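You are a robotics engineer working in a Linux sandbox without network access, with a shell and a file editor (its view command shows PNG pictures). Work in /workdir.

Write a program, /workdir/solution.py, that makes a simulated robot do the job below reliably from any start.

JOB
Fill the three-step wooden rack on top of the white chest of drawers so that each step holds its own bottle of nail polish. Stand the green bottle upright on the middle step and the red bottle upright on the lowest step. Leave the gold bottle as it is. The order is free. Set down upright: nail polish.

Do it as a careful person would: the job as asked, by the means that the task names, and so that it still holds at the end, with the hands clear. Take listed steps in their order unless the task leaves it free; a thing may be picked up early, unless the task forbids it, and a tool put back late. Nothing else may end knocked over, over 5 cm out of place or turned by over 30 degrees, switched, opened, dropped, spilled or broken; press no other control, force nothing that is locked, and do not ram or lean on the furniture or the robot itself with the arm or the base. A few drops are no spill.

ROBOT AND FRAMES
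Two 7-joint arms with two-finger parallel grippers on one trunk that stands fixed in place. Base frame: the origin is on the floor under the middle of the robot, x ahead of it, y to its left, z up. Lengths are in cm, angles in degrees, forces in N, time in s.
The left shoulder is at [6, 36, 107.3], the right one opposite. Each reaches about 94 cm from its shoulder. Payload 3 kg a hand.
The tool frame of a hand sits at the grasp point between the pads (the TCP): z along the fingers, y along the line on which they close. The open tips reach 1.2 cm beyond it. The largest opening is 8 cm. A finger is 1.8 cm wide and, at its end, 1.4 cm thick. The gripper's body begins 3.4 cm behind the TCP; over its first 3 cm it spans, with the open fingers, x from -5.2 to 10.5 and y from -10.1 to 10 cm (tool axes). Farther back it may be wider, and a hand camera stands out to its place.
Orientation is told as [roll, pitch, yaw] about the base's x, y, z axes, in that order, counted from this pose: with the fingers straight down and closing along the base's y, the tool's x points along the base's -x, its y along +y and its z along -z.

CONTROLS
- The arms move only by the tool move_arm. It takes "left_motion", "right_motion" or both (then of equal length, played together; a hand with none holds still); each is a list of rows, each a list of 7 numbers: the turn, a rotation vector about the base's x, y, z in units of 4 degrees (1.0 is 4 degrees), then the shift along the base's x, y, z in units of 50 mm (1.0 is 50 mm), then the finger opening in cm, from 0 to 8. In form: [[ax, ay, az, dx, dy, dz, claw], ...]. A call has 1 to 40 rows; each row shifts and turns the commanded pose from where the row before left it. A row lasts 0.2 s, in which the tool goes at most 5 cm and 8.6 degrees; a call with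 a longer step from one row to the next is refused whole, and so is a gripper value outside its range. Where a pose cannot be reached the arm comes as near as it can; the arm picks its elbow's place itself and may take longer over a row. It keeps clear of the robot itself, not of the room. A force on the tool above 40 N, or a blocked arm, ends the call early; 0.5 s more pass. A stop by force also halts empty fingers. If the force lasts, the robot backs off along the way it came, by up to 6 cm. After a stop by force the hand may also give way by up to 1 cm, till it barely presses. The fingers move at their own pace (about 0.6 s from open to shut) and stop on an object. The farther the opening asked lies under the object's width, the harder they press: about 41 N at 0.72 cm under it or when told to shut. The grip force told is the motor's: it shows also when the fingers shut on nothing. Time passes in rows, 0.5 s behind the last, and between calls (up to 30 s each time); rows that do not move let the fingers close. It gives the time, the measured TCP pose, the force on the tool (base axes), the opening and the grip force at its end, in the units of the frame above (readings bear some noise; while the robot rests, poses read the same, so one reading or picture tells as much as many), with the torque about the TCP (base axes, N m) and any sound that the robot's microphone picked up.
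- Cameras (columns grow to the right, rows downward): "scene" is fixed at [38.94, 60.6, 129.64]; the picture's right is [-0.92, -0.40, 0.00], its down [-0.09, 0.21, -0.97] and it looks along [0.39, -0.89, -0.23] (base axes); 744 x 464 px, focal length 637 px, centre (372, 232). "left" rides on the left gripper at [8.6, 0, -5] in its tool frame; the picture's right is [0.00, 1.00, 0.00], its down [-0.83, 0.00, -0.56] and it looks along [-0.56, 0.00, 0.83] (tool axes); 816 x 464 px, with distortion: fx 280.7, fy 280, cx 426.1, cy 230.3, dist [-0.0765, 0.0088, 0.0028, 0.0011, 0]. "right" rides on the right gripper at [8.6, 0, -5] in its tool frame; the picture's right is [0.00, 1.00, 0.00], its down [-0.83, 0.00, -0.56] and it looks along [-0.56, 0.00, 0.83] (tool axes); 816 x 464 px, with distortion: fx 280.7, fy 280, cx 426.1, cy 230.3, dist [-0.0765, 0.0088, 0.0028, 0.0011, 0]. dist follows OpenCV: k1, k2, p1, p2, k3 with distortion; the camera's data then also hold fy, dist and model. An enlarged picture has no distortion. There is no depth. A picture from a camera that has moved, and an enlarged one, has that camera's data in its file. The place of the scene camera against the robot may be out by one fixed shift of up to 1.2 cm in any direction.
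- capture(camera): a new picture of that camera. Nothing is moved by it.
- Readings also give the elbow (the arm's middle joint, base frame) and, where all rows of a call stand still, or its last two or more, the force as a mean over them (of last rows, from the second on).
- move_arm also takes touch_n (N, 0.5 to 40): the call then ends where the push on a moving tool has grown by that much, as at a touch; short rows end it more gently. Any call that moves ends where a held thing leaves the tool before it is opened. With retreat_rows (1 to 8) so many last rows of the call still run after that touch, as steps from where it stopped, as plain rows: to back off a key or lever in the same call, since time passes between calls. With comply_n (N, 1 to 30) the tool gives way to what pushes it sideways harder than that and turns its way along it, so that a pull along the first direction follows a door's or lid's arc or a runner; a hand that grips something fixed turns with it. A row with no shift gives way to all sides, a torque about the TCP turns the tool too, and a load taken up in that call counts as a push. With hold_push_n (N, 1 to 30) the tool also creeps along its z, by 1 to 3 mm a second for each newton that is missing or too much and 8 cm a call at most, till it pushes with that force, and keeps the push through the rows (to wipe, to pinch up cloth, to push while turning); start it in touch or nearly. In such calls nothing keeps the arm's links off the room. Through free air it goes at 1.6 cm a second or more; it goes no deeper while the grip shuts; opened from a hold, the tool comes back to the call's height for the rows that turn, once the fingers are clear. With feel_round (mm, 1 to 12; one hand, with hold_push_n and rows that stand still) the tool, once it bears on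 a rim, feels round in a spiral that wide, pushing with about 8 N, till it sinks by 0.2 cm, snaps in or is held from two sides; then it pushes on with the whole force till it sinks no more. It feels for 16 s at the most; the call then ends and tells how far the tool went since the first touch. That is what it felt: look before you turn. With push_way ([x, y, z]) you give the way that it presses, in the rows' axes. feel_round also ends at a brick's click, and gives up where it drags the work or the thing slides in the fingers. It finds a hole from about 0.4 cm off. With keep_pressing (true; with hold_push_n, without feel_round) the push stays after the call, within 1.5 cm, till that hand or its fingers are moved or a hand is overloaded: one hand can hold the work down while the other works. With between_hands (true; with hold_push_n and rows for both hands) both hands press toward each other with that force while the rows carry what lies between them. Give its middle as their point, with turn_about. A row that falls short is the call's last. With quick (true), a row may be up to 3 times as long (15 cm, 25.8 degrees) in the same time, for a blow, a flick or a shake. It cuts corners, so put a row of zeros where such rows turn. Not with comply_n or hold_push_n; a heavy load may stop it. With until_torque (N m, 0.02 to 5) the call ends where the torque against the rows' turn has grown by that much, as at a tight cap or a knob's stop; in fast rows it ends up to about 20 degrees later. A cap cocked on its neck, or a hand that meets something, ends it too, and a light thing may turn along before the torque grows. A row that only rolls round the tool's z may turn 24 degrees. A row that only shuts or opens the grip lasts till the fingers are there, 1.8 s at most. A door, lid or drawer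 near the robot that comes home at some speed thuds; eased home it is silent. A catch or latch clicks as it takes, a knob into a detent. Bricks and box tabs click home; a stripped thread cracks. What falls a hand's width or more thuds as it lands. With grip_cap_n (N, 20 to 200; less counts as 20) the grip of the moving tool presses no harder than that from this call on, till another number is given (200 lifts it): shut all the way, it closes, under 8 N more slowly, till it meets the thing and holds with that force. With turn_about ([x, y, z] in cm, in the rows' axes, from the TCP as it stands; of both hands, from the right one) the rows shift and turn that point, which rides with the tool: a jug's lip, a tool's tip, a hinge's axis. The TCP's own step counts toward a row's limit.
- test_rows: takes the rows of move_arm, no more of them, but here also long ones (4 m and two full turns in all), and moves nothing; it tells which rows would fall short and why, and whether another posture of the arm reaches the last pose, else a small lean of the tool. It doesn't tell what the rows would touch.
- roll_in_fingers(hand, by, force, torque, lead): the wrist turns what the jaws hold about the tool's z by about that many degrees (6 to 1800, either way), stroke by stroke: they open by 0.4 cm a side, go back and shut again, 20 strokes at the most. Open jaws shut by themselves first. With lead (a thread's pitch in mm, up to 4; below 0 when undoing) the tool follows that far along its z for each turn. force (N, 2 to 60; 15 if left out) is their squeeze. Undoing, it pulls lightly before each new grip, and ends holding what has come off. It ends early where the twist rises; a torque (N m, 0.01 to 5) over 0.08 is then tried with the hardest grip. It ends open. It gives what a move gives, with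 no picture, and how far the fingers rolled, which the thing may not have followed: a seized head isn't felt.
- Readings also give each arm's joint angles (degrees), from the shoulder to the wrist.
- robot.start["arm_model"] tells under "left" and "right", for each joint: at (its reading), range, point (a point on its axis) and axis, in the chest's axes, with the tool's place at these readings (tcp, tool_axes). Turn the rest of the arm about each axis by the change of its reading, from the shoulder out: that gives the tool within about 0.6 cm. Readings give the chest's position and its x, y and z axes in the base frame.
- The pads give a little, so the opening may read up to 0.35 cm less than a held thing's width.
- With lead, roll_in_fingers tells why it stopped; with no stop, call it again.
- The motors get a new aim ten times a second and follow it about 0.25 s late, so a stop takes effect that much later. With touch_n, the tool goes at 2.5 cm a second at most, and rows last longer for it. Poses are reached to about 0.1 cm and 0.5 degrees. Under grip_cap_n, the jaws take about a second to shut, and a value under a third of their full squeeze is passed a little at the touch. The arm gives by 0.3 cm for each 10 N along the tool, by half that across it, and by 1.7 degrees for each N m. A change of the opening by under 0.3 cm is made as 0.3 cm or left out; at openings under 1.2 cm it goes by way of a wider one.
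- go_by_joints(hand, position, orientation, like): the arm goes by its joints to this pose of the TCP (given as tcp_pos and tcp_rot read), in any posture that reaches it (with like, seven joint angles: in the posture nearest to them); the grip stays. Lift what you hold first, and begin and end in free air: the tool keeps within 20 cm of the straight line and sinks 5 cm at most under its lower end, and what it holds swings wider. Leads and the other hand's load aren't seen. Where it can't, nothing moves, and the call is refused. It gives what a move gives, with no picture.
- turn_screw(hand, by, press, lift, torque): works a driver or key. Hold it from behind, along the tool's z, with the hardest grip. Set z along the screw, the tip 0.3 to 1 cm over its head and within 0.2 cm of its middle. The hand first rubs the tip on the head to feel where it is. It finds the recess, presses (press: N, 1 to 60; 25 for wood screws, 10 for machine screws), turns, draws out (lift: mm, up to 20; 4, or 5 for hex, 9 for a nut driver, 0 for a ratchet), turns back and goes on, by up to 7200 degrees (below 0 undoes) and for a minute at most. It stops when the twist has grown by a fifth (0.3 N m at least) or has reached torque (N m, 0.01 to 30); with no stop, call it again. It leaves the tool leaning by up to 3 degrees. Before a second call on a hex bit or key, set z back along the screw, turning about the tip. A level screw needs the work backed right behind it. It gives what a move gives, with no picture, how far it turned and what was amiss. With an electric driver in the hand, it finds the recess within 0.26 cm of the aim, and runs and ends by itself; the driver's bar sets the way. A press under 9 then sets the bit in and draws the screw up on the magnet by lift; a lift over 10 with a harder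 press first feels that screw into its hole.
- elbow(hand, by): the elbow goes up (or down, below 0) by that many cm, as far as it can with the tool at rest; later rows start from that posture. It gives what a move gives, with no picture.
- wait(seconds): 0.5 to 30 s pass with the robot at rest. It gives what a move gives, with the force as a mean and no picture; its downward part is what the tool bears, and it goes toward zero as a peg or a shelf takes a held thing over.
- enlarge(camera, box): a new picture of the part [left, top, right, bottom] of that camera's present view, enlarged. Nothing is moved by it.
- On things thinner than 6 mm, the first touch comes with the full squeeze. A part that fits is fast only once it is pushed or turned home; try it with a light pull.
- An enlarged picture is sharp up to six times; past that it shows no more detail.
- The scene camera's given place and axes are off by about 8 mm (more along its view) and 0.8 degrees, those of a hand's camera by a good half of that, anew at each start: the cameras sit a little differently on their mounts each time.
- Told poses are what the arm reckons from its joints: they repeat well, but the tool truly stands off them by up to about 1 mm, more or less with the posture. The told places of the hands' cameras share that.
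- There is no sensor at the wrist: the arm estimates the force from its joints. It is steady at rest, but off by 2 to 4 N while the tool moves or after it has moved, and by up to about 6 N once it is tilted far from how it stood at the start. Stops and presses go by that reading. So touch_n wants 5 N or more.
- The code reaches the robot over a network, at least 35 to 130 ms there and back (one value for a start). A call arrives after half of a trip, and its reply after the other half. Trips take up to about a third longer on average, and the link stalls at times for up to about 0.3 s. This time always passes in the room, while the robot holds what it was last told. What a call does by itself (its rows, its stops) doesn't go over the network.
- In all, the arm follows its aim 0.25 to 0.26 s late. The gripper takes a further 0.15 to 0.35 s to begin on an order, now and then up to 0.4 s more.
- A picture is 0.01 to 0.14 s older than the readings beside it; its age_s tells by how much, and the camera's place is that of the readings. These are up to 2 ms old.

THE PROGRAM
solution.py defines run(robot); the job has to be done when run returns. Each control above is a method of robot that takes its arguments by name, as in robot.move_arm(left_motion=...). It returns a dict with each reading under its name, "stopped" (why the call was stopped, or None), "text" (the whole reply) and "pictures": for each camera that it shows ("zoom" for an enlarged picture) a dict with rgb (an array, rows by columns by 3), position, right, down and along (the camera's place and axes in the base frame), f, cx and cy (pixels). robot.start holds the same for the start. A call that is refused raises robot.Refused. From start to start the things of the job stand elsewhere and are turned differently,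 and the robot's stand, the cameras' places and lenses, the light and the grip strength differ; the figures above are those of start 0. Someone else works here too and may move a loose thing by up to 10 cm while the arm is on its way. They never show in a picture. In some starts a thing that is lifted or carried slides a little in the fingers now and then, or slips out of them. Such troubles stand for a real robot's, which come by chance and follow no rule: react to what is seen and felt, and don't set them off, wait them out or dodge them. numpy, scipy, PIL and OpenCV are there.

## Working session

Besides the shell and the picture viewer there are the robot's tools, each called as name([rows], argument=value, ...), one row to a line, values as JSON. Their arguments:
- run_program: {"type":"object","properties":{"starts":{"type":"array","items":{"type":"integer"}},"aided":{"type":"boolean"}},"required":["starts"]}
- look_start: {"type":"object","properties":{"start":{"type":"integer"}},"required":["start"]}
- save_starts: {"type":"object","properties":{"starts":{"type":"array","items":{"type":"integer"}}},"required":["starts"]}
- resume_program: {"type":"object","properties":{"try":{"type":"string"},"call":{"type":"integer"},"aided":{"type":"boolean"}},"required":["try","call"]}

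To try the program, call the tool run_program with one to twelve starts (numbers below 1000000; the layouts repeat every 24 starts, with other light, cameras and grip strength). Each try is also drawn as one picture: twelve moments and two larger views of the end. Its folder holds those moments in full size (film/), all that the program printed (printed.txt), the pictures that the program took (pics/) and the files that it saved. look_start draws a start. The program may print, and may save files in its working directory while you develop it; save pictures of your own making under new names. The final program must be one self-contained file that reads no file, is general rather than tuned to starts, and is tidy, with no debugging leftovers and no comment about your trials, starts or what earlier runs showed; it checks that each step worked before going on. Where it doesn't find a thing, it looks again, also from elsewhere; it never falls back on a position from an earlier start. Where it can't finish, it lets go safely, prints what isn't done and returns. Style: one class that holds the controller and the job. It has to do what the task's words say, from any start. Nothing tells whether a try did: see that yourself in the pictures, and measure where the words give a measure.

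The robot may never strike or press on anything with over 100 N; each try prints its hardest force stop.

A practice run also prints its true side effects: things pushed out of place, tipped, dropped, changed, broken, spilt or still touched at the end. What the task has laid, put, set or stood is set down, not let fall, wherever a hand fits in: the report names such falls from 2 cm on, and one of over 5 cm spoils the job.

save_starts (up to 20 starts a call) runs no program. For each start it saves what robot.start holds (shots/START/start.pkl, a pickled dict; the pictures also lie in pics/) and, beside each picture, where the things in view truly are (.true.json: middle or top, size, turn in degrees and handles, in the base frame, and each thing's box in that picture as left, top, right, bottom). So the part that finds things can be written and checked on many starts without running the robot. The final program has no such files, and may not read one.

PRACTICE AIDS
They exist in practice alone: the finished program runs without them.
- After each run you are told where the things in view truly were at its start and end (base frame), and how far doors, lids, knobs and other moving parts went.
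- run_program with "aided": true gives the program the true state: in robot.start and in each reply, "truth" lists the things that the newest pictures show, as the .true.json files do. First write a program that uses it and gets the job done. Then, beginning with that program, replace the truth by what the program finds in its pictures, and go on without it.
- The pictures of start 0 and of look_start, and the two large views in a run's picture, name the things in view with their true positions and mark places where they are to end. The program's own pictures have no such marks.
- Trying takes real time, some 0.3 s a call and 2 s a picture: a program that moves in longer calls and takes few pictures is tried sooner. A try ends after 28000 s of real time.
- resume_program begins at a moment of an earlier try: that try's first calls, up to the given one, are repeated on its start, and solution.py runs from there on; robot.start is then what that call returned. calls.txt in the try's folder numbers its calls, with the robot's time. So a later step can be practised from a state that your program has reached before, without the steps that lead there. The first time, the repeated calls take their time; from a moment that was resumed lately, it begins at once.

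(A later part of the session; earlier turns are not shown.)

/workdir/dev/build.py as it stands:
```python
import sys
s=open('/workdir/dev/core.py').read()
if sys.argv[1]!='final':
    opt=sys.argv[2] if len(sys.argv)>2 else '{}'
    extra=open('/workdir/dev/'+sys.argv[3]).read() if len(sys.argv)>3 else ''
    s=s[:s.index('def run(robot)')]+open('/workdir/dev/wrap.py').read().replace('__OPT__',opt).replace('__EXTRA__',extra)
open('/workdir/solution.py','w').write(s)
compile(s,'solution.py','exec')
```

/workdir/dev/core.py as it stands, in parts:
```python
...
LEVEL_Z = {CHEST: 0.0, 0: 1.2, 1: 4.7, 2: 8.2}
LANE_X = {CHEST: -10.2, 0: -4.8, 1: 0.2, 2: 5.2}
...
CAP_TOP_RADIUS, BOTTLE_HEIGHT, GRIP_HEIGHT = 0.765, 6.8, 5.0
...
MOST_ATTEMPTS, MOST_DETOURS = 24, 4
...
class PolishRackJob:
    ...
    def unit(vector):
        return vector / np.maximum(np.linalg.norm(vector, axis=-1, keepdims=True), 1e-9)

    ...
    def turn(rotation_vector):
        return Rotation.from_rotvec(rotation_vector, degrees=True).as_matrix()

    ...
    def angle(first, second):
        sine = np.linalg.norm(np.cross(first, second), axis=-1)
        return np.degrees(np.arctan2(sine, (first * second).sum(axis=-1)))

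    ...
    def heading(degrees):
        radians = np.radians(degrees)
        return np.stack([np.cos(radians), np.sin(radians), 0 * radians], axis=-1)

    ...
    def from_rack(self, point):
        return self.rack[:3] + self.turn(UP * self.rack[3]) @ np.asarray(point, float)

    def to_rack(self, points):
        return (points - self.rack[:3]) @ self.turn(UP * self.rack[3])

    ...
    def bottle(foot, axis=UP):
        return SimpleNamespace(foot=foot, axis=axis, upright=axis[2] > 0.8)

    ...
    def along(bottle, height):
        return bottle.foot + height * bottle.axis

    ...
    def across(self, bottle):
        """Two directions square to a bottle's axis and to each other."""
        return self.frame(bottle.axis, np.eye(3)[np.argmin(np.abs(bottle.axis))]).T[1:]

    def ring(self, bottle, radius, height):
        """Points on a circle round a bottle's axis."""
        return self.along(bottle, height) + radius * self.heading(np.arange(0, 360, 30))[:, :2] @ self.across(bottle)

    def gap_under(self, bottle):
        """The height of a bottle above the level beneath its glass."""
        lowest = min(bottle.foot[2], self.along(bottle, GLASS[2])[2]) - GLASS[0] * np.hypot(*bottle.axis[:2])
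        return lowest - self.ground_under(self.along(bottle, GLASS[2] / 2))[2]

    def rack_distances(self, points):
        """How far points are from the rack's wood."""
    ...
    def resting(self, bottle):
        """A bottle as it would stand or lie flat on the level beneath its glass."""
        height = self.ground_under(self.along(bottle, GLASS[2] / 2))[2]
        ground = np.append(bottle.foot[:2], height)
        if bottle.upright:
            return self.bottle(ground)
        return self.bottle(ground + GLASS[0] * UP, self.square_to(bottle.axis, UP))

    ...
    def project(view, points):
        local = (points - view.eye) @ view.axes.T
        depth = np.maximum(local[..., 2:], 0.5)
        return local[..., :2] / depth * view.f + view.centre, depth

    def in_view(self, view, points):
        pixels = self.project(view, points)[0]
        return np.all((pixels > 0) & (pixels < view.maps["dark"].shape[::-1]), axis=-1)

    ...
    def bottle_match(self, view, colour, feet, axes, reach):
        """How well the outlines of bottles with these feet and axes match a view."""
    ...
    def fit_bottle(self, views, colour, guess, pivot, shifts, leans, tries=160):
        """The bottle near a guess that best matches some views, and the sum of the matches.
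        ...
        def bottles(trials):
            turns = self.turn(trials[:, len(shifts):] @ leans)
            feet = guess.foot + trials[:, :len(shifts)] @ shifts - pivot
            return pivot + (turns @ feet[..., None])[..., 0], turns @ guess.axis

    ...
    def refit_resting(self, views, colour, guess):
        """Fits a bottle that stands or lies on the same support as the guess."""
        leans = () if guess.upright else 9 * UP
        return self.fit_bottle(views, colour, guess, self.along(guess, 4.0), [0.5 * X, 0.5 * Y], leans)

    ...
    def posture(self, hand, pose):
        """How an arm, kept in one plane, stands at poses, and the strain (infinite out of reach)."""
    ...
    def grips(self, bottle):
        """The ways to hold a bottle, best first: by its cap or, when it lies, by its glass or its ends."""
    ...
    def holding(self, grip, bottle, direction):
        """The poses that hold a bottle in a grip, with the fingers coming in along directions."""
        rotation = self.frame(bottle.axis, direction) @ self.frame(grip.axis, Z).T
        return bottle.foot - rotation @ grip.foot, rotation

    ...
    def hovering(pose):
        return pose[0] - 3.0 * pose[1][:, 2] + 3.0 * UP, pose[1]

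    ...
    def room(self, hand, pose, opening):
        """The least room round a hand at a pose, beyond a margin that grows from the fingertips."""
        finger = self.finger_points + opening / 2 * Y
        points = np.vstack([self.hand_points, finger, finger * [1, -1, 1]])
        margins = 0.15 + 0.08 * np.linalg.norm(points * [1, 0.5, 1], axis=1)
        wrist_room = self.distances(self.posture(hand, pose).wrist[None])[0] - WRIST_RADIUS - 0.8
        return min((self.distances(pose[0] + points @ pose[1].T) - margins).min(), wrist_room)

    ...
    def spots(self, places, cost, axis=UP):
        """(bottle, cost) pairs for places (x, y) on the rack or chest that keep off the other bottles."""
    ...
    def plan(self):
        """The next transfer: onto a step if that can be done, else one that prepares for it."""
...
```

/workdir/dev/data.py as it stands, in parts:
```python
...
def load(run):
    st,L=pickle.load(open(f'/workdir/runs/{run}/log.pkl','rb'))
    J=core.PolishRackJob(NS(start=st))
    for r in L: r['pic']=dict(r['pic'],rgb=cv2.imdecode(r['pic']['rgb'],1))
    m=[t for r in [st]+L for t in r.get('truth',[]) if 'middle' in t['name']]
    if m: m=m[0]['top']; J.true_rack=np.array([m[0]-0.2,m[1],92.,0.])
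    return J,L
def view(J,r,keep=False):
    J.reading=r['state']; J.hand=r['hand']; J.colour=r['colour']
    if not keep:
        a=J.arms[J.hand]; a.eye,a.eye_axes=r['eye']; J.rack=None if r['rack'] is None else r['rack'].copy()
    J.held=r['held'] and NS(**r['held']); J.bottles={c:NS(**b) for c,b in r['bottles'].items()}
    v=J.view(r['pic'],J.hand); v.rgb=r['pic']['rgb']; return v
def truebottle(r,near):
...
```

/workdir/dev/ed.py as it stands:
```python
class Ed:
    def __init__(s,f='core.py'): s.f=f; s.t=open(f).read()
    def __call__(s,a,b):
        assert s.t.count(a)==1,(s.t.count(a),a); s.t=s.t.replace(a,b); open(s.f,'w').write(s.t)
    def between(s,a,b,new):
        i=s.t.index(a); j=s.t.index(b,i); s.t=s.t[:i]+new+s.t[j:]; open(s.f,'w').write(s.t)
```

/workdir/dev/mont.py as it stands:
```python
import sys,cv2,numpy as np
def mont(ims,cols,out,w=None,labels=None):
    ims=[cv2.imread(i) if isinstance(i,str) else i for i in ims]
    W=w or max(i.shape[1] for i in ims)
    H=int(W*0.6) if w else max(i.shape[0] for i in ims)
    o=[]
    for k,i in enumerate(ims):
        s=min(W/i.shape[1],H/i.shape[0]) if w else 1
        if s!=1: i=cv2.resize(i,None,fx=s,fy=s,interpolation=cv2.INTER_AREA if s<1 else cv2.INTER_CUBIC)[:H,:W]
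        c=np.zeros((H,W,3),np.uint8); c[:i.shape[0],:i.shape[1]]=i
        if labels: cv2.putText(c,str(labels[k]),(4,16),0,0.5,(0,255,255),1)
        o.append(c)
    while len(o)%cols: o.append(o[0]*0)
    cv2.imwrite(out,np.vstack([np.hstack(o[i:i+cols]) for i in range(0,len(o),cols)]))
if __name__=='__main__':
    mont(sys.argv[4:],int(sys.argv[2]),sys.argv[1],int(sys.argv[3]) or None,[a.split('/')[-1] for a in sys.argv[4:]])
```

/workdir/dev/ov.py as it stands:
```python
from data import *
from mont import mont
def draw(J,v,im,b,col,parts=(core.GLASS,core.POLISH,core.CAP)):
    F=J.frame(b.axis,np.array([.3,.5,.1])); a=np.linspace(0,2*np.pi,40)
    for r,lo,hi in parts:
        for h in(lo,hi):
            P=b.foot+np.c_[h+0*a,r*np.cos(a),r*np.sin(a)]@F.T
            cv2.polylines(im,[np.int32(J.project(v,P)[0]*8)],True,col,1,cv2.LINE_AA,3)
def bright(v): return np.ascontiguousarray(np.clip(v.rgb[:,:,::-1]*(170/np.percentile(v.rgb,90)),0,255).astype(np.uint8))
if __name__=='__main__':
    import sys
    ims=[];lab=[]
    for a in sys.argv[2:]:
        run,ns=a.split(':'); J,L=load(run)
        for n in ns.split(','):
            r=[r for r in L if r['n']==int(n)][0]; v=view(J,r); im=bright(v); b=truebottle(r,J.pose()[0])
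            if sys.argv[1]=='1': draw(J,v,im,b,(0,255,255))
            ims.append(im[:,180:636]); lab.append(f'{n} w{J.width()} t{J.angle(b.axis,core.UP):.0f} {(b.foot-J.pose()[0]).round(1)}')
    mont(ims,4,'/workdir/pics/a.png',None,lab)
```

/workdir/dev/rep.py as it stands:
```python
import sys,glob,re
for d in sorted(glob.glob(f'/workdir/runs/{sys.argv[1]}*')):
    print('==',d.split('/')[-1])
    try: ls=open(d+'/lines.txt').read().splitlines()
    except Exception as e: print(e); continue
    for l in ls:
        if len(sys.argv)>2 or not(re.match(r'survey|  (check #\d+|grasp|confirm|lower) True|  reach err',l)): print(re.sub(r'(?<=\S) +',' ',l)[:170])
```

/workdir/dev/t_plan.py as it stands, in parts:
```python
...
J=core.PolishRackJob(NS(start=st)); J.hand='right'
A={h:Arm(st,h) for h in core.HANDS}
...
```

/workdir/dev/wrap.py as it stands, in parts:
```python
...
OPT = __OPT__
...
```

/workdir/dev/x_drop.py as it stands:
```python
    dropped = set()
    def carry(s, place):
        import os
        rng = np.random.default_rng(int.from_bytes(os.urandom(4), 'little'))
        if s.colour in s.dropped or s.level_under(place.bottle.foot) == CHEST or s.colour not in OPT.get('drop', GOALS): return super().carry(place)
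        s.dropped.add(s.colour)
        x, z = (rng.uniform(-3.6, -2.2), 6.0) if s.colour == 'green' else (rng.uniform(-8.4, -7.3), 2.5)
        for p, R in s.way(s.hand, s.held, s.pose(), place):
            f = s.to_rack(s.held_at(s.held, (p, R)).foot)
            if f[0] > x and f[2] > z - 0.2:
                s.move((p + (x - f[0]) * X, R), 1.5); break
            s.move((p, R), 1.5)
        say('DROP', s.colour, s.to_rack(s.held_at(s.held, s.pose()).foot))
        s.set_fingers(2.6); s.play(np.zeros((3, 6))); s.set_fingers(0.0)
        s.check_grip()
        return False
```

```bash
cd /workdir/dev; nproc; cat > t_cover.py <<'E'
import sys,time
from t_plan import *
from multiprocessing import Pool
UP=core.UP
def case(seed):
    rng=np.random.default_rng(seed)
    J.rack=np.array([rng.uniform(84.4,95.4),rng.uniform(-15,-2),92,0.]); J.firm_x=-20; J.hand='right'; J.setbacks.clear()
    kind=('chest','near','low','mid','lean')[seed%5]
    while True:
        ax=J.heading(rng.uniform(0,360)); y=rng.uniform(-12,6)
        x,z={'chest':(rng.uniform(-24,-12),0),'near':(rng.uniform(-12,-8),0),'low':(rng.uniform(-6,-3.8),1.2),'mid':(rng.uniform(-1,1.2),4.7),'lean':(0,0)}[kind]
        if kind=='lean':
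            lv=rng.integers(2); t=rng.uniform(0,25); ax=J.turn(core.Y*t)@UP
            b=J.bottle(J.from_rack((core.LANE_X[lv]-1.2-t/25*.6,y,core.LEVEL_Z[lv]+max(1.4*np.sin(np.radians(t)),.6-t/40))),ax); break
        b=J.bottle(J.from_rack((x,y,z+1.4))-1.8*ax,ax)
        P=np.vstack([J.ring(b,1.35,h) for h in np.linspace(0,3.6,8)]+[J.ring(b,.75,h) for h in np.linspace(3.6,6.8,8)])
        if J.rack_distances(P).min()>0: break
    J.bottles={'green':b,'red':J.bottle(J.from_rack((-20,10,0)))}
    o=f'{kind} rack{J.rack[:2]} foot{J.to_rack(b.foot)} ax{b.axis}'; t=time.time(); seq=[]
    for i in range(7):
        p=J.plan()
        if p is None: break
        J.bottles[J.colour]=p.place.bottle; J.hand=p.hand; seq.append(f'{J.colour[0]}{p.hand[0]}{p.rank}')
    return kind,all(map(J.is_placed,core.GOALS)),o+f' {seq} {time.time()-t:.0f}s'
if __name__=='__main__':
    R=Pool().map(case,range(int(sys.argv[1])),1)
    for k in('chest','near','low','mid','lean'):
        r=[x for x in R if x[0]==k]; print(k,sum(x[1] for x in r),len(r))
        for x in r:
            if not x[1] or len(sys.argv)>2: print('   ',x[1],x[2])
E
time OMP_NUM_THREADS=1 python3 t_cover.py 75
```

```text
2
chest 15 15
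near 11 15
    False near rack[ 90.3 -10.5] foot[-12.    3.7   1.4] ax[ 0.5 -0.9  0. ] ['rr0'] 1s
    False near rack[90.6 -9.4] foot[-9.9 -2.8  1.4] ax[ 0.1 -1.   0. ] ['rr0'] 1s
    False near rack[93.  -7.1] foot[-12.4   2.    1.4] ax[ 0.6 -0.8  0. ] ['rr1'] 1s
    False near rack[ 92.4 -14.8] foot[-12.3   7.2   1.4] ax[ 0.6 -0.8  0. ] ['rr0'] 1s
low 6 15
    False low rack[ 87.3 -11.1] foot[-6.3 -8.7  2.6] ax[ 0.4 -0.9  0. ] ['rr0'] 1s
    False low rack[91.3 -3.3] foot[-6.3 -6.2  2.6] ax[ 0.2 -1.   0. ] ['rr0'] 1s
    False low rack[87.2 -2.7] foot[-6.3 -6.6  2.6] ax[ 0.2 -1.   0. ] ['rr0'] 1s
    False low rack[ 88.4 -12.4] foot[-5.6  0.6  2.6] ax[0.2 1.  0. ] ['rr0'] 1s
    False low rack[ 92.1 -10.9] foot[-4.6 -3.7  2.6] ax[-0.3  1.   0. ] ['rr1'] 1s
    False low rack[92.1 -6.4] foot[ -6.2 -11.7   2.6] ax[0.4 0.9 0. ] ['rr0'] 0s
    False low rack[92.9 -9.3] foot[-4.4 -3.8  2.6] ax[ 0.1 -1.   0. ] ['rr1'] 1s
    False low rack[91.1 -5.3] foot[-5.2 -5.1  2.6] ax[ 0.2 -1.   0. ] ['rr0'] 1s
    False low rack[ 93.6 -14.9] foot[ -4.9 -11.7   2.6] ax[0.1 1.  0. ] ['rr0'] 1s
mid 3 15
    False mid rack[ 85.3 -11.9] foot[-1.2  0.2  6.1] ax[ 0.3 -0.9  0. ] ['rr0'] 1s
    False mid rack[88.  -2.2] foot[0.6 0.6 6.1] ax[-0.4  0.9  0. ] ['rr0'] 1s
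    False mid rack[93.9 -3.9] foot[ 0.  -0.3  6.1] ax[-0.2 -1.   0. ] ['rr3'] 1s
    False mid rack[88.8 -5.7] foot[  0.6 -12.3   6.1] ax[-0.2  1.   0. ] ['rr0'] 1s
    False mid rack[92.  -6.7] foot[ 0.4 -1.8  6.1] ax[-0.2 -1.   0. ] ['rr1'] 1s
    False mid rack[93.8 -3.5] foot[ 0.5 -3.4  6.1] ax[ 0.1 -1.   0. ] ['rr3'] 1s
    False mid rack[89.3 -7.6] foot[-0.8 -4.4  6.1] ax[0.3 1.  0. ] ['rr0'] 1s
    False mid rack[ 89.7 -11.8] foot[0.4 1.2 6.1] ax[-0.2 -1.   0. ] ['rr0'] 1s
    False mid rack[87.8 -3.6] foot[ -0.8 -10.    6.1] ax[0. 1. 0.] ['rr0'] 1s
    False mid rack[90.6 -2.1] foot[-1.  -4.6  6.1] ax[0.3 0.9 0. ] ['rr1'] 1s
    False mid rack[89.7 -4. ] foot[1.  0.9 6.1] ax[-0.5 -0.9  0. ] ['rr0'] 1s
    False mid rack[ 89.8 -11.1] foot[-0.4  3.9  6.1] ax[-0.1  1.   0. ] ['rr0'] 1s
lean 15 15
real	1m16.273s
user	2m30.061s
sys	0m0.148s
```

```bash
cd /workdir/dev; cat > t_why.py <<'E'
from t_plan import *
UP=core.UP
print(J.arms['right'].upper,J.arms['right'].fore,J.arms['right'].tool,J.arms['right'].offset)
for rk,f,ax in (((90.6,-9.4),(-9.9,-2.8,1.4),(.1,-1,0)),((87.2,-2.7),(-6.3,-6.6,2.6),(.2,-1,0)),((91.1,-5.3),(-5.2,-5.1,2.6),(.2,-1,0)),((87.8,-3.6),(-.8,-10,6.1),(0,1,0)),((89.7,-4),(1,.9,6.1),(-.5,-.9,0)),((85.3,-11.9),(-1.2,.2,6.1),(.3,-.9,0))):
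    J.rack=np.array([*rk,92,0.]); J.firm_x=-20; J.colour='green'
    b=J.bottle(J.from_rack(f),J.unit(np.array(ax,float))); J.bottles={'green':b}
    print(rk,f,ax)
    for h in core.HANDS:
        G=list(J.grips(b)); rows=[]
        for i,g in enumerate(G):
            for l in range(-65,66,5):
                d=J.turn(l*b.axis)@-UP; p=J.holding(g,b,d); po=J.posture(h,p)
                if po.strain<np.inf: rows.append((round(min(J.room(h,p,g.opening),J.room(h,J.hovering(p),g.opening)),2),i,l,round(float(po.strain),1)))
        rows.sort(reverse=True); print('  ',h,[tuple(map(float,r)) for r in rows[:5]])
E
python3 t_why.py
```

```text
32.663230091342776 39.27657571632231 20.705943000000005 8.794088690846882
(90.6, -9.4) (-9.9, -2.8, 1.4) (0.1, -1, 0)
   right [(0.17, 21.0, 0.0, 0.0), (0.17, 21.0, -5.0, 5.5), (0.11, 21.0, 5.0, 0.0), (0.11, 20.0, 5.0, 0.6), (0.06, 21.0, 10.0, 0.0)]
   left [(-0.47, 20.0, 55.0, 9.8), (-1.11, 20.0, 60.0, 9.8), (-1.35, 19.0, 25.0, 6.7), (-1.75, 20.0, 65.0, 10.2), (-1.85, 19.0, 30.0, 4.2)]
(87.2, -2.7) (-6.3, -6.6, 2.6) (0.2, -1, 0)
   right [(-0.24, 20.0, 40.0, 0.8), (-0.27, 20.0, 45.0, 1.5), (-0.32, 20.0, 50.0, 2.1), (-0.32, 13.0, 25.0, 4.3), (-0.32, 12.0, 25.0, 1.0)]
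   left [(-0.32, 20.0, 50.0, 8.7), (-0.34, 19.0, 25.0, 3.0), (-0.37, 20.0, 55.0, 8.1), (-0.37, 19.0, 20.0, 5.7), (-0.38, 20.0, 60.0, 8.0)]
(91.1, -5.3) (-5.2, -5.1, 2.6) (0.2, -1, 0)
   right [(-0.32, 13.0, 25.0, 4.1), (-0.32, 12.0, 25.0, 0.9), (-0.32, 11.0, 30.0, 1.9), (-0.32, 10.0, 30.0, 0.0), (-0.32, 6.0, 25.0, 4.1)]
   left []
(87.8, -3.6) (-0.8, -10, 6.1) (0, 1, 0)
   right [(-0.03, 20.0, -20.0, 2.6), (-0.08, 20.0, -25.0, 0.1), (-0.12, 20.0, -30.0, 0.2), (-0.16, 20.0, -35.0, 0.3), (-0.18, 21.0, -65.0, 4.3)]
   left [(-0.18, 21.0, -65.0, 10.4), (-0.32, 10.0, -50.0, 7.2), (-0.41, 9.0, -45.0, 5.2), (-0.46, 10.0, -55.0, 6.1), (-0.47, 9.0, -50.0, 3.9)]
(89.7, -4) (1, 0.9, 6.1) (-0.5, -0.9, 0)
   right [(-0.29, 10.0, 40.0, 3.1), (-0.29, 8.0, 45.0, 0.6), (-0.29, 8.0, 40.0, 0.3), (-0.29, 8.0, 35.0, 0.1), (-0.29, 7.0, 40.0, 5.2)]
   left [(-0.3, 11.0, 50.0, 4.6), (-0.3, 11.0, 45.0, 6.6), (-0.3, 10.0, 50.0, 6.1), (-0.3, 10.0, 45.0, 8.1), (-0.32, 4.0, 50.0, 5.4)]
(85.3, -11.9) (-1.2, 0.2, 6.1) (0.3, -0.9, 0)
   right [(-0.32, 13.0, 45.0, 4.2), (-0.32, 12.0, 45.0, 1.0), (-0.32, 4.0, 50.0, 1.7), (-0.32, 3.0, 50.0, 0.9), (-0.34, 19.0, 45.0, 4.8)]
   left [(-1.2, 19.0, 55.0, 9.0), (-1.89, 19.0, 60.0, 9.2), (-2.52, 19.0, 65.0, 10.0), (-2.52, 18.0, 65.0, 13.5)]
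```

```bash
cd /workdir/dev; python3 - <<'E'
from ed import Ed
e=Ed()
e("np.outer(np.arange(-45, 46, 15), bottle.axis)","np.outer(np.arange(-60, 61, 5), bottle.axis)")
e('''        for axis in () if bottle.upright else (Y, -Y):
            yield SimpleNamespace(foot=0.45 * Z - BOTTLE_HEIGHT / 2 * axis,''','''        for depth, axis in () if bottle.upright else product((0.7, 1.2), (Y, -Y)):
            yield SimpleNamespace(foot=depth * Z - BOTTLE_HEIGHT / 2 * axis,''')
e('''[self.turn(UP * turn) @ homeward for turn in (-40, 0, 40)]
        return [spot for place, axis in product(places, axes)
                for spot in self.spots([place], lambda a, b: 0.15 * np.hypot(a - x, b - y), axis)]''',
'''self.turn(np.outer(range(-120, 121, 40), UP)) @ homeward
        return [(bottle, cost + 0.03 * self.angle(axis, homeward)) for axis in axes
                for bottle, cost in self.spots(places, lambda a, b: 0.15 * np.hypot(a - x, b - y), axis)]''')
E
time OMP_NUM_THREADS=1 python3 t_cover.py 75
```

```text
chest 15 15
near 12 15
    False near rack[ 90.3 -10.5] foot[-12.    3.7   1.4] ax[ 0.5 -0.9  0. ] ['rr0'] 1s
    False near rack[93.  -7.1] foot[-12.4   2.    1.4] ax[ 0.6 -0.8  0. ] ['rr1'] 1s
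    False near rack[ 92.4 -14.8] foot[-12.3   7.2   1.4] ax[ 0.6 -0.8  0. ] ['rr0'] 1s
low 10 15
    False low rack[ 87.3 -11.1] foot[-6.3 -8.7  2.6] ax[ 0.4 -0.9  0. ] ['rr0'] 1s
    False low rack[91.3 -3.3] foot[-6.3 -6.2  2.6] ax[ 0.2 -1.   0. ] ['rr0'] 1s
    False low rack[92.1 -6.4] foot[ -6.2 -11.7   2.6] ax[0.4 0.9 0. ] ['rr0'] 1s
    False low rack[92.9 -9.3] foot[-4.4 -3.8  2.6] ax[ 0.1 -1.   0. ] ['rr1'] 1s
    False low rack[ 93.6 -14.9] foot[ -4.9 -11.7   2.6] ax[0.1 1.  0. ] ['rr0'] 1s
mid 7 15
    False mid rack[ 85.3 -11.9] foot[-1.2  0.2  6.1] ax[ 0.3 -0.9  0. ] ['rr0'] 1s
    False mid rack[93.9 -3.9] foot[ 0.  -0.3  6.1] ax[-0.2 -1.   0. ] ['rr3'] 1s
    False mid rack[92.  -6.7] foot[ 0.4 -1.8  6.1] ax[-0.2 -1.   0. ] ['rr1'] 1s
    False mid rack[93.8 -3.5] foot[ 0.5 -3.4  6.1] ax[ 0.1 -1.   0. ] ['rr3'] 1s
    False mid rack[89.3 -7.6] foot[-0.8 -4.4  6.1] ax[0.3 1.  0. ] ['rr0'] 1s
    False mid rack[90.6 -2.1] foot[-1.  -4.6  6.1] ax[0.3 0.9 0. ] ['rr1'] 1s
    False mid rack[89.7 -4. ] foot[1.  0.9 6.1] ax[-0.5 -0.9  0. ] ['rr0'] 1s
    False mid rack[ 89.8 -11.1] foot[-0.4  3.9  6.1] ax[-0.1  1.   0. ] ['rr0'] 1s
lean 15 15
real	1m45.126s
user	3m27.876s
sys	0m0.156s
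```

```bash
cd /workdir/dev; python3 - <<'E'
from ed import Ed
w=Ed('wrap.py')
w("OPT = __OPT__\n","OPT = __OPT__\nMOST_ATTEMPTS = OPT.get('most', MOST_ATTEMPTS)\n")
E
python3 build.py dev "{'v':-1,'most':10}" x_drop.py
```

```text
(no output)
```

run_program(starts=[25,26,29,31], aided=true)

```text
start 25: the program ran to its end; ended at 236 s after 175 calls; force stops 0; side effects: none; picture: runs/011_start25/film.png
truly, at the start (base frame, cm): nail polish bottle middle [67.0, -25.0, 94.3], turned -90.0 degrees; polish rack middle step top [87.2, -15.0, 96.7], turned -90.0 degrees; nail polish bottle middle [67.0, -5.0, 94.3], turned -90.0 degrees; polish rack front step top [82.2, -15.0, 93.2], turned -90.0 degrees; polish brush cap middle [67.0, -25.0, 95.8], turned -90.0 degrees; polish brush cap middle [67.0, -5.0, 95.8], turned -90.0 degrees; remover bottle cap middle [75.0, 24.0, 88.8], turned -102.0 degrees; polish brush cap middle [92.2, -5.0, 104.0], turned -90.0 degrees
truly, at the end (base frame, cm): nail polish bottle middle [87.1, -16.7, 99.0], turned -86.0 degrees; polish rack middle step top [87.2, -15.0, 96.7], turned -90.0 degrees; nail polish bottle middle [82.6, -9.0, 95.5], turned 110.0 degrees; polish rack front step top [82.2, -15.0, 93.2], turned -90.0 degrees; polish brush cap middle [87.1, -16.7, 100.5], turned -86.0 degrees; polish brush cap middle [82.6, -9.0, 97.0], turned 110.0 degrees; polish brush cap middle [92.2, -5.0, 104.0], turned -90.0 degrees; polish rack middle [87.0, -15.0, 96.4], turned -90.0 degrees; nail polish bottle middle [92.2, -5.0, 102.5], turned -90.0 degrees; top craft chest drawer middle [74.1, -15.0, 79.7], slid to 0.0 (shut 0.0, open 34.3)
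truly, parts that move: top craft chest drawer slides from 0 (shut) to 343 (open) mm: 0 at the start, 0 to 0 on the way, 0 at the end; second craft chest drawer slides from 0 (shut) to 343 (open) mm: 0 at the start, 0 to 0 on the way, 0 at the end; mixer cup slides from 0 (shut) to 3 (open) mm: -0 at the start, -0 to -0 on the way, -0 at the end
The green bottle stands on the middle step.
The red bottle stands on the lowest step.

start 26: the program ran to its end; ended at 225 s after 155 calls; force stops 0; side effects: none; picture: runs/011_start26/film.png
truly, at the start (base frame, cm): nail polish bottle middle [65.4, -20.0, 94.3], turned -90.0 degrees; polish rack middle step top [85.6, -10.0, 96.7], turned -90.0 degrees; nail polish bottle middle [65.4, 0.0, 94.3], turned -90.0 degrees; polish rack front step top [80.6, -10.0, 93.2], turned -90.0 degrees; polish brush cap middle [65.4, -20.0, 95.8], turned -90.0 degrees; polish brush cap middle [65.4, 0.0, 95.8], turned -90.0 degrees
truly, at the end (base frame, cm): nail polish bottle middle [85.7, -12.9, 99.0], turned -89.0 degrees; polish rack middle step top [85.6, -10.0, 96.7], turned -90.0 degrees; nail polish bottle middle [80.7, -6.0, 95.5], turned 99.0 degrees; polish rack front step top [80.6, -10.0, 93.2], turned -90.0 degrees; polish brush cap middle [80.7, -6.0, 97.0], turned 99.0 degrees; polish brush cap middle [85.7, -12.9, 100.5], turned -89.0 degrees; polish brush cap middle [90.6, 0.0, 104.0], turned -90.0 degrees; polish rack middle [85.4, -10.0, 96.4], turned -90.0 degrees; nail polish bottle middle [90.6, 0.0, 102.5], turned -90.0 degrees; top craft chest drawer middle [74.1, -10.0, 79.7], slid to 0.0 (shut 0.0, open 34.3)
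truly, parts that move: top craft chest drawer slides from 0 (shut) to 343 (open) mm: 0 at the start, 0 to 0 on the way, 0 at the end; second craft chest drawer slides from 0 (shut) to 343 (open) mm: 0 at the start, 0 to 0 on the way, 0 at the end
The green bottle stands on the middle step.
The red bottle stands on the lowest step.

start 29: the program ran to its end; ended at 225 s after 160 calls; force stops 0; side effects: none; picture: runs/011_start29/film.png
truly, at the start (base frame, cm): nail polish bottle middle [64.6, -15.0, 94.3], turned -90.0 degrees; polish rack middle step top [84.8, -5.0, 96.7], turned -90.0 degrees; nail polish bottle middle [64.6, 5.0, 94.3], turned -90.0 degrees; polish rack front step top [79.8, -5.0, 93.2], turned -90.0 degrees; polish brush cap middle [64.6, -15.0, 95.8], turned -90.0 degrees; polish brush cap middle [64.6, 5.0, 95.8], turned -90.0 degrees; polish brush cap middle [89.8, 5.0, 104.0], turned -90.0 degrees; nail polish bottle middle [89.8, 5.0, 102.5], turned -90.0 degrees
truly, at the end (base frame, cm): nail polish bottle middle [84.9, -4.0, 99.0], turned 134.0 degrees; polish rack middle step top [84.8, -5.0, 96.7], turned -90.0 degrees; nail polish bottle middle [79.8, 3.0, 95.5], turned 105.0 degrees; polish rack front step top [79.8, -5.0, 93.2], turned -90.0 degrees; polish brush cap middle [84.9, -4.0, 100.5], turned 134.0 degrees; polish brush cap middle [79.8, 3.0, 97.0], turned 105.0 degrees; polish brush cap middle [89.8, 5.0, 104.0], turned -90.0 degrees; polish rack middle [84.6, -5.0, 96.4], turned -90.0 degrees; nail polish bottle middle [89.8, 5.0, 102.5], turned -90.0 degrees; top craft chest drawer middle [74.1, -5.0, 79.7], slid to 0.0 (shut 0.0, open 34.3)
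truly, parts that move: top craft chest drawer slides from 0 (shut) to 343 (open) mm: 0 at the start, 0 to 0 on the way, 0 at the end; second craft chest drawer slides from 0 (shut) to 343 (open) mm: 0 at the start, 0 to 0 on the way, 0 at the end; mixer cup slides from 0 (shut) to 3 (open) mm: -0 at the start, -0 to -0 on the way, -0 at the end
The green bottle stands on the middle step.
The red bottle stands on the lowest step.

start 31: the program ran to its end; ended at 181 s after 154 calls; force stops 0; side effects: none; picture: runs/011_start31/film.png
truly, at the start (base frame, cm): nail polish bottle middle [70.0, -23.3, 94.3], turned -90.0 degrees; polish rack middle step top [90.2, -13.3, 96.7], turned -90.0 degrees; nail polish bottle middle [70.0, -3.3, 94.3], turned -90.0 degrees; polish rack front step top [85.2, -13.3, 93.2], turned -90.0 degrees; polish brush cap middle [70.0, -3.3, 95.8], turned -90.0 degrees; polish brush cap middle [70.0, -23.3, 95.8], turned -90.0 degrees; polish brush cap middle [95.2, -3.3, 104.0], turned -90.0 degrees; remover bottle cap middle [75.0, 29.0, 88.8], turned -102.0 degrees; nail polish bottle middle [95.2, -3.3, 102.5], turned -90.0 degrees
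truly, at the end (base frame, cm): nail polish bottle middle [90.3, -16.4, 99.0], turned -90.0 degrees; polish rack middle step top [90.2, -13.3, 96.7], turned -90.0 degrees; nail polish bottle middle [85.3, -9.2, 95.5], turned -105.0 degrees; polish rack front step top [85.2, -13.3, 93.2], turned -90.0 degrees; polish brush cap middle [85.3, -9.2, 97.0], turned -105.0 degrees; polish brush cap middle [90.3, -16.4, 100.5], turned -90.0 degrees; polish brush cap middle [95.2, -3.3, 104.0], turned -90.0 degrees; polish rack middle [90.0, -13.3, 96.4], turned -90.0 degrees; nail polish bottle middle [95.2, -3.3, 102.5], turned -90.0 degrees; top craft chest drawer middle [74.1, -10.0, 79.7], slid to 0.0 (shut 0.0, open 34.3)
truly, parts that move: top craft chest drawer slides from 0 (shut) to 343 (open) mm: 0 at the start, 0 to 0 on the way, 0 at the end; second craft chest drawer slides from 0 (shut) to 343 (open) mm: 0 at the start, 0 to 0 on the way, 0 at the end
The green bottle stands on the middle step.
The red bottle stands on the lowest step.
```

```bash
cd /workdir/dev; python3 rep.py 011
```

```text
== 011_start25
cal right True [ 0.08 0.05 -0.02 -0.07]
plan green right rank 0 from [-20.1 -10.1 0. ] to [ 0.2 -2. 4.7] cost 2.3
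DROP green [-2.33 -1.97 5.93]
  check #30 False w 1.59 [-2.7 -2. 5.2] d [-0.35 -0.01 -0.75] err [-0.34 -0.04 -0.08] tilt 0/2
  nearest [-4.8 -2. 1.2]
plan green right rank 1 from [-4.4 -2.1 1.2] to [ 0.2 -2. 4.7] cost 2.2
plan red right rank 0 from [-20.2 10. 0. ] to [-4.8 6. 1.2] cost 2.8
DROP red [-7.95 5.95 2.51]
  LOST at #86 [-7.9 5.9 2.5]
  tri green 6 6 [ 0. -1.8 4.7] [0. 0. 1.] err [0.14 0.03 0.03] tilt 0/0
  tri red 6 5 [-10.9 6.3 1.8] [-1. 0.03 -0. ] err [0.23 0.05 0.52] tilt 92/90
plan red right rank 0 from [-10.9 6.3 1.8] LYING [-1. 0.03 -0. ] to [-12.2 6. 0. ] cost 9.3
  check #112 False w 1.53 [-7.4 5.6 6.7] d [ 0.14 0.04 -0.62] err [ 0.38 -0.05 -0.2 ] tilt 92/91
  nearest [-9.8 5.5 1.4]
  tri green 6 6 [ 0.1 -1.8 4.7] [0. 0. 1.] err [ 0.16 -0.01 0.03] tilt 0/0
  tri red 6 12 [-9.9 5.6 1.4] [-1. 0.05 0. ] err [0.35 0.14 0.08] tilt 92/90
plan red right rank 0 from [-9.9 5.6 1.4] LYING [-1. 0.05 0. ] to [-12.2 6. 0. ] cost 10.7
  check #157 False w 1.53 [-12.5 5.9 2.3] d [-0.32 -0.13 -0.22] err [-0.22 -0.11 -0.24] tilt 2/4
  nearest [-4.8 5.9 1.2]
calls 175 time 234 cpu 67 elbow 37
== 011_start26
cal right True [0.12 0.12 0.12 0.49]
plan green right rank 0 from [-20.1 -10. 0. ] to [ 0.2 -3. 4.7] cost 2.4
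DROP green [-2.55 -2.97 5.88]
  check #30 False w 1.54 [-2.9 -3. 5.1] d [-0.43 0.01 -0.79] err [-0.4 0.04 -0.15] tilt 0/2
  nearest [-4.8 -3. 1.2]
plan green right rank 0 from [-4.5 -3. 1.2] to [ 0.2 -3. 4.7] cost 2.4
plan red right rank 0 from [-20.2 10. 0. ] to [-4.8 5. 1.2] cost 2.9
DROP red [-7.77 5.06 2.51]
  LOST at #86 [-7.7 5. 2.5]
  tri green 6 6 [ 0.2 -2.9 4.7] [0. 0. 1.] err [0.12 0.12 0.17] tilt 0/0
  tri red 6 6 [-10.1 5.3 1.4] [-1. 0. 0.] err [0.39 0.07 0.22] tilt 92/90
plan red right rank 0 from [-10.1 5.3 1.4] LYING [-1. 0. 0.] to [-12.2 6. 0. ] cost 10.6
  check #118 False w 1.53 [-10.7 4. 3. ] d [ 0.06 -0.12 -0.11] err [-0.02 -0.29 -0.27] tilt 30/30
  nearest [-10.7 4. 0. ]
plan red right rank 0 from [-10.5 4. 0. ] to [-4.8 4. 1.2] cost 2.0
calls 155 time 222 cpu 54 elbow 37
== 011_start29
cal right True [ 0.02 0.1 -0.04 -0.29]
plan green right rank 0 from [-20. -10.2 0. ] to [ 0.2 -3. 4.7] cost 2.5
DROP green [-2.99 -3.02 5.91]
  LOST at #29 [-3. -3. 5.9]
  tri green 6 8 [-12.8 1.5 0. ] [0. 0. 1.] err [0.02 0.09 0.01] tilt 0/0
  tri red 6 9 [-20.2 10. 0. ] [0. 0. 1.] err [-0.05 0.25 0.01] tilt 0/0
plan green right rank 0 from [-12.8 1.5 0. ] to [0.2 1. 4.7] cost 1.6
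plan red right rank 0 from [-20.2 9.9 0. ] to [-4.8 8. 1.2] cost 4.1
DROP red [-8.34 8. 2.54]
  LOST at #89 [-8.3 8. 2.6]
  tri green 6 6 [0.2 1. 4.7] [0. 0. 1.] err [0.04 0.09 0.01] tilt 0/0
  tri red 6 6 [-12. 8.3 1.9] [-1. 0.06 -0.04] err [0.29 0.05 0.42] tilt 92/92
plan red right rank 0 from [-12. 8.3 1.9] LYING [-1. 0.06 -0.04] to [-12.2 10. 0. ] cost 9.6
plan red right rank 0 from [-11.7 10.3 0. ] to [-4.8 8. 1.2] cost 4.2
calls 160 time 222 cpu 63 elbow 37
== 011_start31
cal right True [ 0.09 0.11 -0.06 -0.24]
plan green right rank 0 from [-20.1 -10.2 0. ] to [ 0.2 -3. 4.7] cost 2.3
DROP green [-2.55 -2.9 6.06]
  check #30 False w 1.57 [-2.9 -3. 5.1] d [-0.41 -0.03 -0.88] err [-0.43 -0.01 -0.16] tilt 0/2
  nearest [-4.8 -3. 1.2]
  check #33 False w 1.64 [-2.9 -2.9 5.9] d [ 0.06 0.04 -0.56] err [-0.12 -0.09 0.49] tilt 2/3
  nearest [-4.8 -2.9 1.2]
plan green right rank 0 from [-4.6 -2.8 1.2] to [ 0.2 -3. 4.7] cost 1.9
  check #61 False w 1.62 [-5.4 -3. 1.9] d [-0.66 0.02 -0.64] err [-0.08 -0.05 0.59] tilt 1/7
  nearest [-4.8 -3. 1.2]
plan green right rank 1 from [-4.4 -3.2 1.2] to [ 0.2 -3. 4.7] cost 2.3
plan red right rank 0 from [-20.3 10. 0. ] to [-4.8 4. 1.2] cost 2.7
DROP red [-7.67 3.99 2.42]
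  check #115 False w 1.64 [-7.9 4. 1.7] d [-0.26 -0.03 -0.73] err [-0.24 -0.01 -0.09] tilt 0/1
  nearest [-10.2 4. 0. ]
plan red right rank 0 from [-9.8 4.2 0. ] to [-4.8 4. 1.2] cost 1.8
calls 154 time 179 cpu 34 elbow 36
```

```bash
cd /workdir/dev; python3 - <<'E'
from data import *
from ov import *
ims=[]
for run,lo,hi in(('011_start25',88,104),('011_start29',90,108)):
    J,L=load(run)
    S=[r for r in L if r['tag']=='survey' and lo<r['n']<hi]
    vs=[]
    for r in S:
        v=view(J,r); tb=truebottle(r,J.from_rack((-13,7,1.4)))
        if tb is None or tb.upright or not J.in_view(v,J.along(tb,3.4)): continue
        vs.append(v); T=tb
        im=bright(v); im2=im.copy(); draw(J,v,im2,tb,(0,255,255))
        p=J.project(v,J.along(tb,3.4))[0]
        for i in (im,im2): ims.append(cv2.resize(cv2.getRectSubPix(i,(200,200),tuple(map(float,p))),(270,270)))
    print(T, [round(J.bottle_match(v,'red',T.foot[None],T.axis[None],.1)[0],2) for v in vs])
    for s in range(3):
        fit=J.fit_bottle(vs,'red',T,J.along(T,3.4),.8*np.eye(3),20*J.across(T),300); flat=J.refit_resting(vs,'red',J.resting(fit.bottle))
        print(fit.bottle.foot-T.foot,fit.bottle.axis,fit.match,flat.bottle.foot-T.foot,flat.match)
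mont(ims,6,'/workdir/pics/a.png',None,['']*len(ims))
E
```

```text
namespace(foot=array([76.04, -8.66, 93.3 ]), axis=array([-1.  ,  0.07,  0.  ]), upright=np.False_) [np.float64(0.06), np.float64(0.25), np.float64(0.22), np.float64(0.34), np.float64(0.1), np.float64(0.22)]
[0.23 0.12 0.53] [-1.    0.03 -0.  ] 2.1582608698604293 [0.32 0.25 0.08] 1.8948032273714759
[0.23 0.12 0.53] [-1.    0.03 -0.  ] 2.157854907959945 [0.31 0.25 0.08] 1.8956454817568646
[0.23 0.12 0.53] [-1.    0.03 -0.01] 2.158779099427448 [0.32 0.25 0.08] 1.8950151501972585
namespace(foot=array([72.44,  3.44, 93.3 ]), axis=array([-1.  ,  0.07,  0.  ]), upright=np.False_) [np.float64(0.12), np.float64(0.3), np.float64(0.2), np.float64(0.26), np.float64(0.16), np.float64(0.23)]
[0.29 0.07 0.52] [-1.    0.06 -0.04] 2.413555800989201 [0.33 0.22 0.06] 2.168578897436748
[0.29 0.07 0.52] [-1.    0.06 -0.04] 2.413602591366285 [0.33 0.22 0.06] 2.169068268709387
[0.29 0.07 0.52] [-1.    0.06 -0.04] 2.4133315706643472 [0.33 0.22 0.06] 2.1684980791402313
```

View /workdir/pics/a.png

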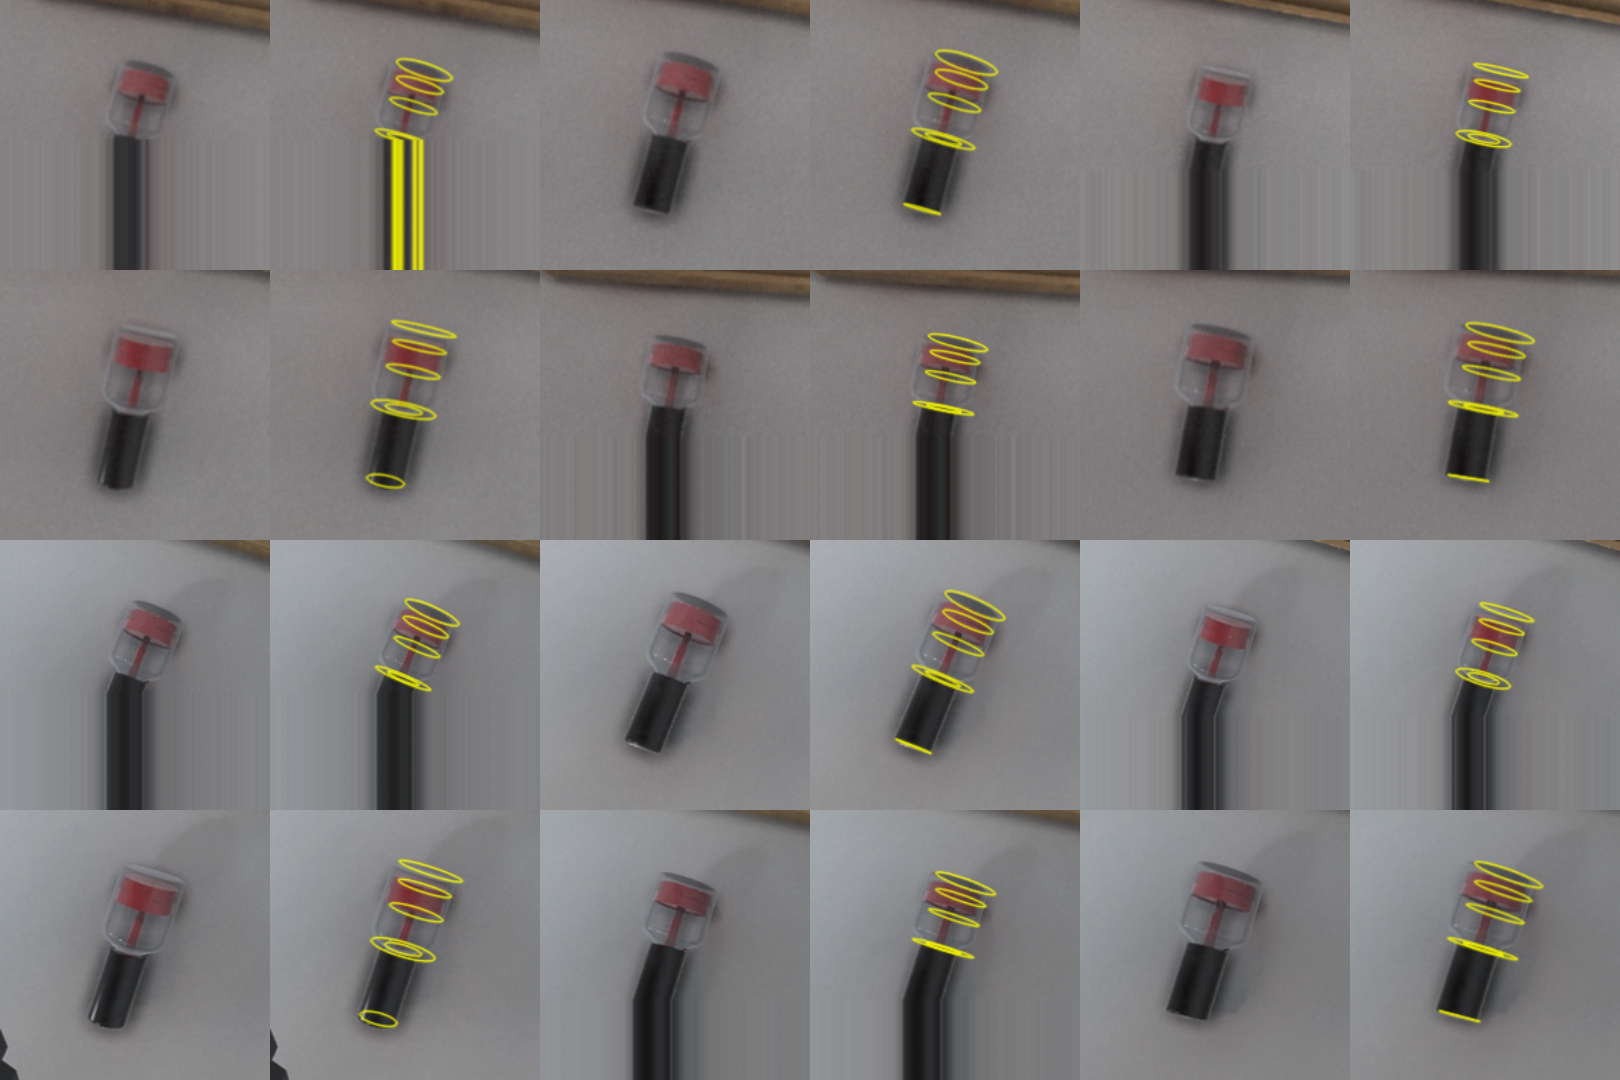

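```bash
cd /workdir/dev; python3 - <<'E'
from ed import Ed
e=Ed()
e('''            fits.append(flat if flat.match > 0.9 * fit.match else fit)
''','''            propped = self.rack_distances(self.core(fit.bottle)).min() < 2.2
            fits.append(fit if propped and flat.match < 0.88 * fit.match else flat)
''')
e('''        core = self.along(bottle, np.linspace(1.0, BOTTLE_HEIGHT - 0.3, 8)[:, None])
        return abs(self.gap_under(bottle)) < 0.7 and self.rack_distances(core).min() > 0.2
''','''        return abs(self.gap_under(bottle)) < 0.7 and self.rack_distances(self.core(bottle)).min() > 0.2
''')
e('''    def across(self, bottle):''','''    def core(self, bottle):
        """Points along a bottle's axis, inside it."""
        return self.along(bottle, np.linspace(1.0, BOTTLE_HEIGHT - 0.3, 8)[:, None])

    def across(self, bottle):''')
E
cat > t_map.py <<'E'
from t_plan import *
from multiprocessing import Pool
def solve(rack,g,r):
    J.rack=np.array(rack,float); J.firm_x=-20; J.hand='right'
    J.bottles={'green':J.bottle(J.from_rack((*g,0))),'red':J.bottle(J.from_rack((*r,0)))}; seq=''
    for i in range(6):
        p=J.plan()
        if p is None: break
        J.bottles[J.colour]=p.place.bottle; J.hand=p.hand; seq+=f'{J.colour[0]}{p.hand[0].upper()}{p.rank}'
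    return seq if all(map(J.is_placed,core.GOALS)) else '!'+seq
def f(a): return solve(*a)
if __name__=='__main__':
    P=Pool(); ys=(-20,-15,-10,-5,-2,0,2,5,10)
    for x in (78,84,90,93,95,96,97,98,99):
        print(x,*[f'{s:>10}' for s in P.map(f,[((x,y,92,0),(-20,-10),(-20,10)) for y in ys])])
    rng=np.random.default_rng(0); A=[]
    for i in range(60):
        rk=(rng.uniform(84.4,95.4),rng.uniform(-15,-2),92,0); d=J.heading(rng.uniform(0,360))[:2]*rng.uniform(6,10)
        A.append((rk,np.array([-20,-10])+d*(i%2),np.array([-20,10])+d*(1-i%2)))
    for a,s in zip(A,P.map(f,A)):
        if len(s)!=6 or 'L' in s: print(np.array(a[0][:2]),a[1],a[2],s)
E
time OMP_NUM_THREADS=1 python3 t_map.py
```

```text
78     gR0rR0     gR0rR0     gR0rR0     gR0rR0     gR0rR0     gR0rR0     gR0rR0     gR0rR0     gR0rR0
84     gR0rR0     gR0rR0     gR0rR0     gR0rR0     gR0rR0     gR0rR0     gR0rR0     gR0rR0     gR0rR0
90     gR0rR0     gR0rR0     gR0rR0     gR1rR0     gR1rR0     gR1rR0     gR1rR1     gR3rR1     gL1rL0
93     gR1rR0     gR1rR0     gR1rR0     gR3rR1     gR3rR1     gR4rR1     gR4rR3     gR4rR3     gL3rL0
95     gR3rR0     gR3rR0     gR4rR1     gR4rR1     gR4rR3     gR4rR3     gR4rR3     rL1gL4     gL3rL1
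96     gR4rR1     gR4rR1     gR4rR1     gR4rR3     gR4rR3     gR6rR4 !rL1gL0gL0gL0gL0gL0 !rL1gL0gL0gL0gL0gL0     rL1gL4
97     gR4rR1     gR4rR1     gR4rR3     gR6rR3 !rL3gL0gL0gL0gL0gL0 !rL3gL0gL0gL0gL0gL0 !rL3gL0gL0gL0gL0gL0 !rL1gL0gL0gL0gL0gL0     rL1gL4
98     gR4rR1     gR4rR3     gR6rR3 !rR1gR0gR0gR0gR0gR0 !rL4gL0gL0gL0gL0gL0 !rL4gL0gL0gL0gL0gL0 !rL3gL0gL0gL0gL0gL0 !rL3gL0gL0gL0gL0gL0 !rL1gL0gL0gL0gL0gL0
99     gR6rR3     gR6rR3 !rR3gR0gR0gR0gR0gR0 !rL4gL3gL3gL3gL3gL3 !rL4gL1gL1gL1gL1gL1 !rL4gL1gL1gL1gL1gL1 !rL4gL0gL0gL0gL0gL0 !rL4gL0gL0gL0gL0gL0 !rL3gL0gL0gL0gL0gL0
real	3m29.203s
user	5m52.560s
sys	0m0.190s
```

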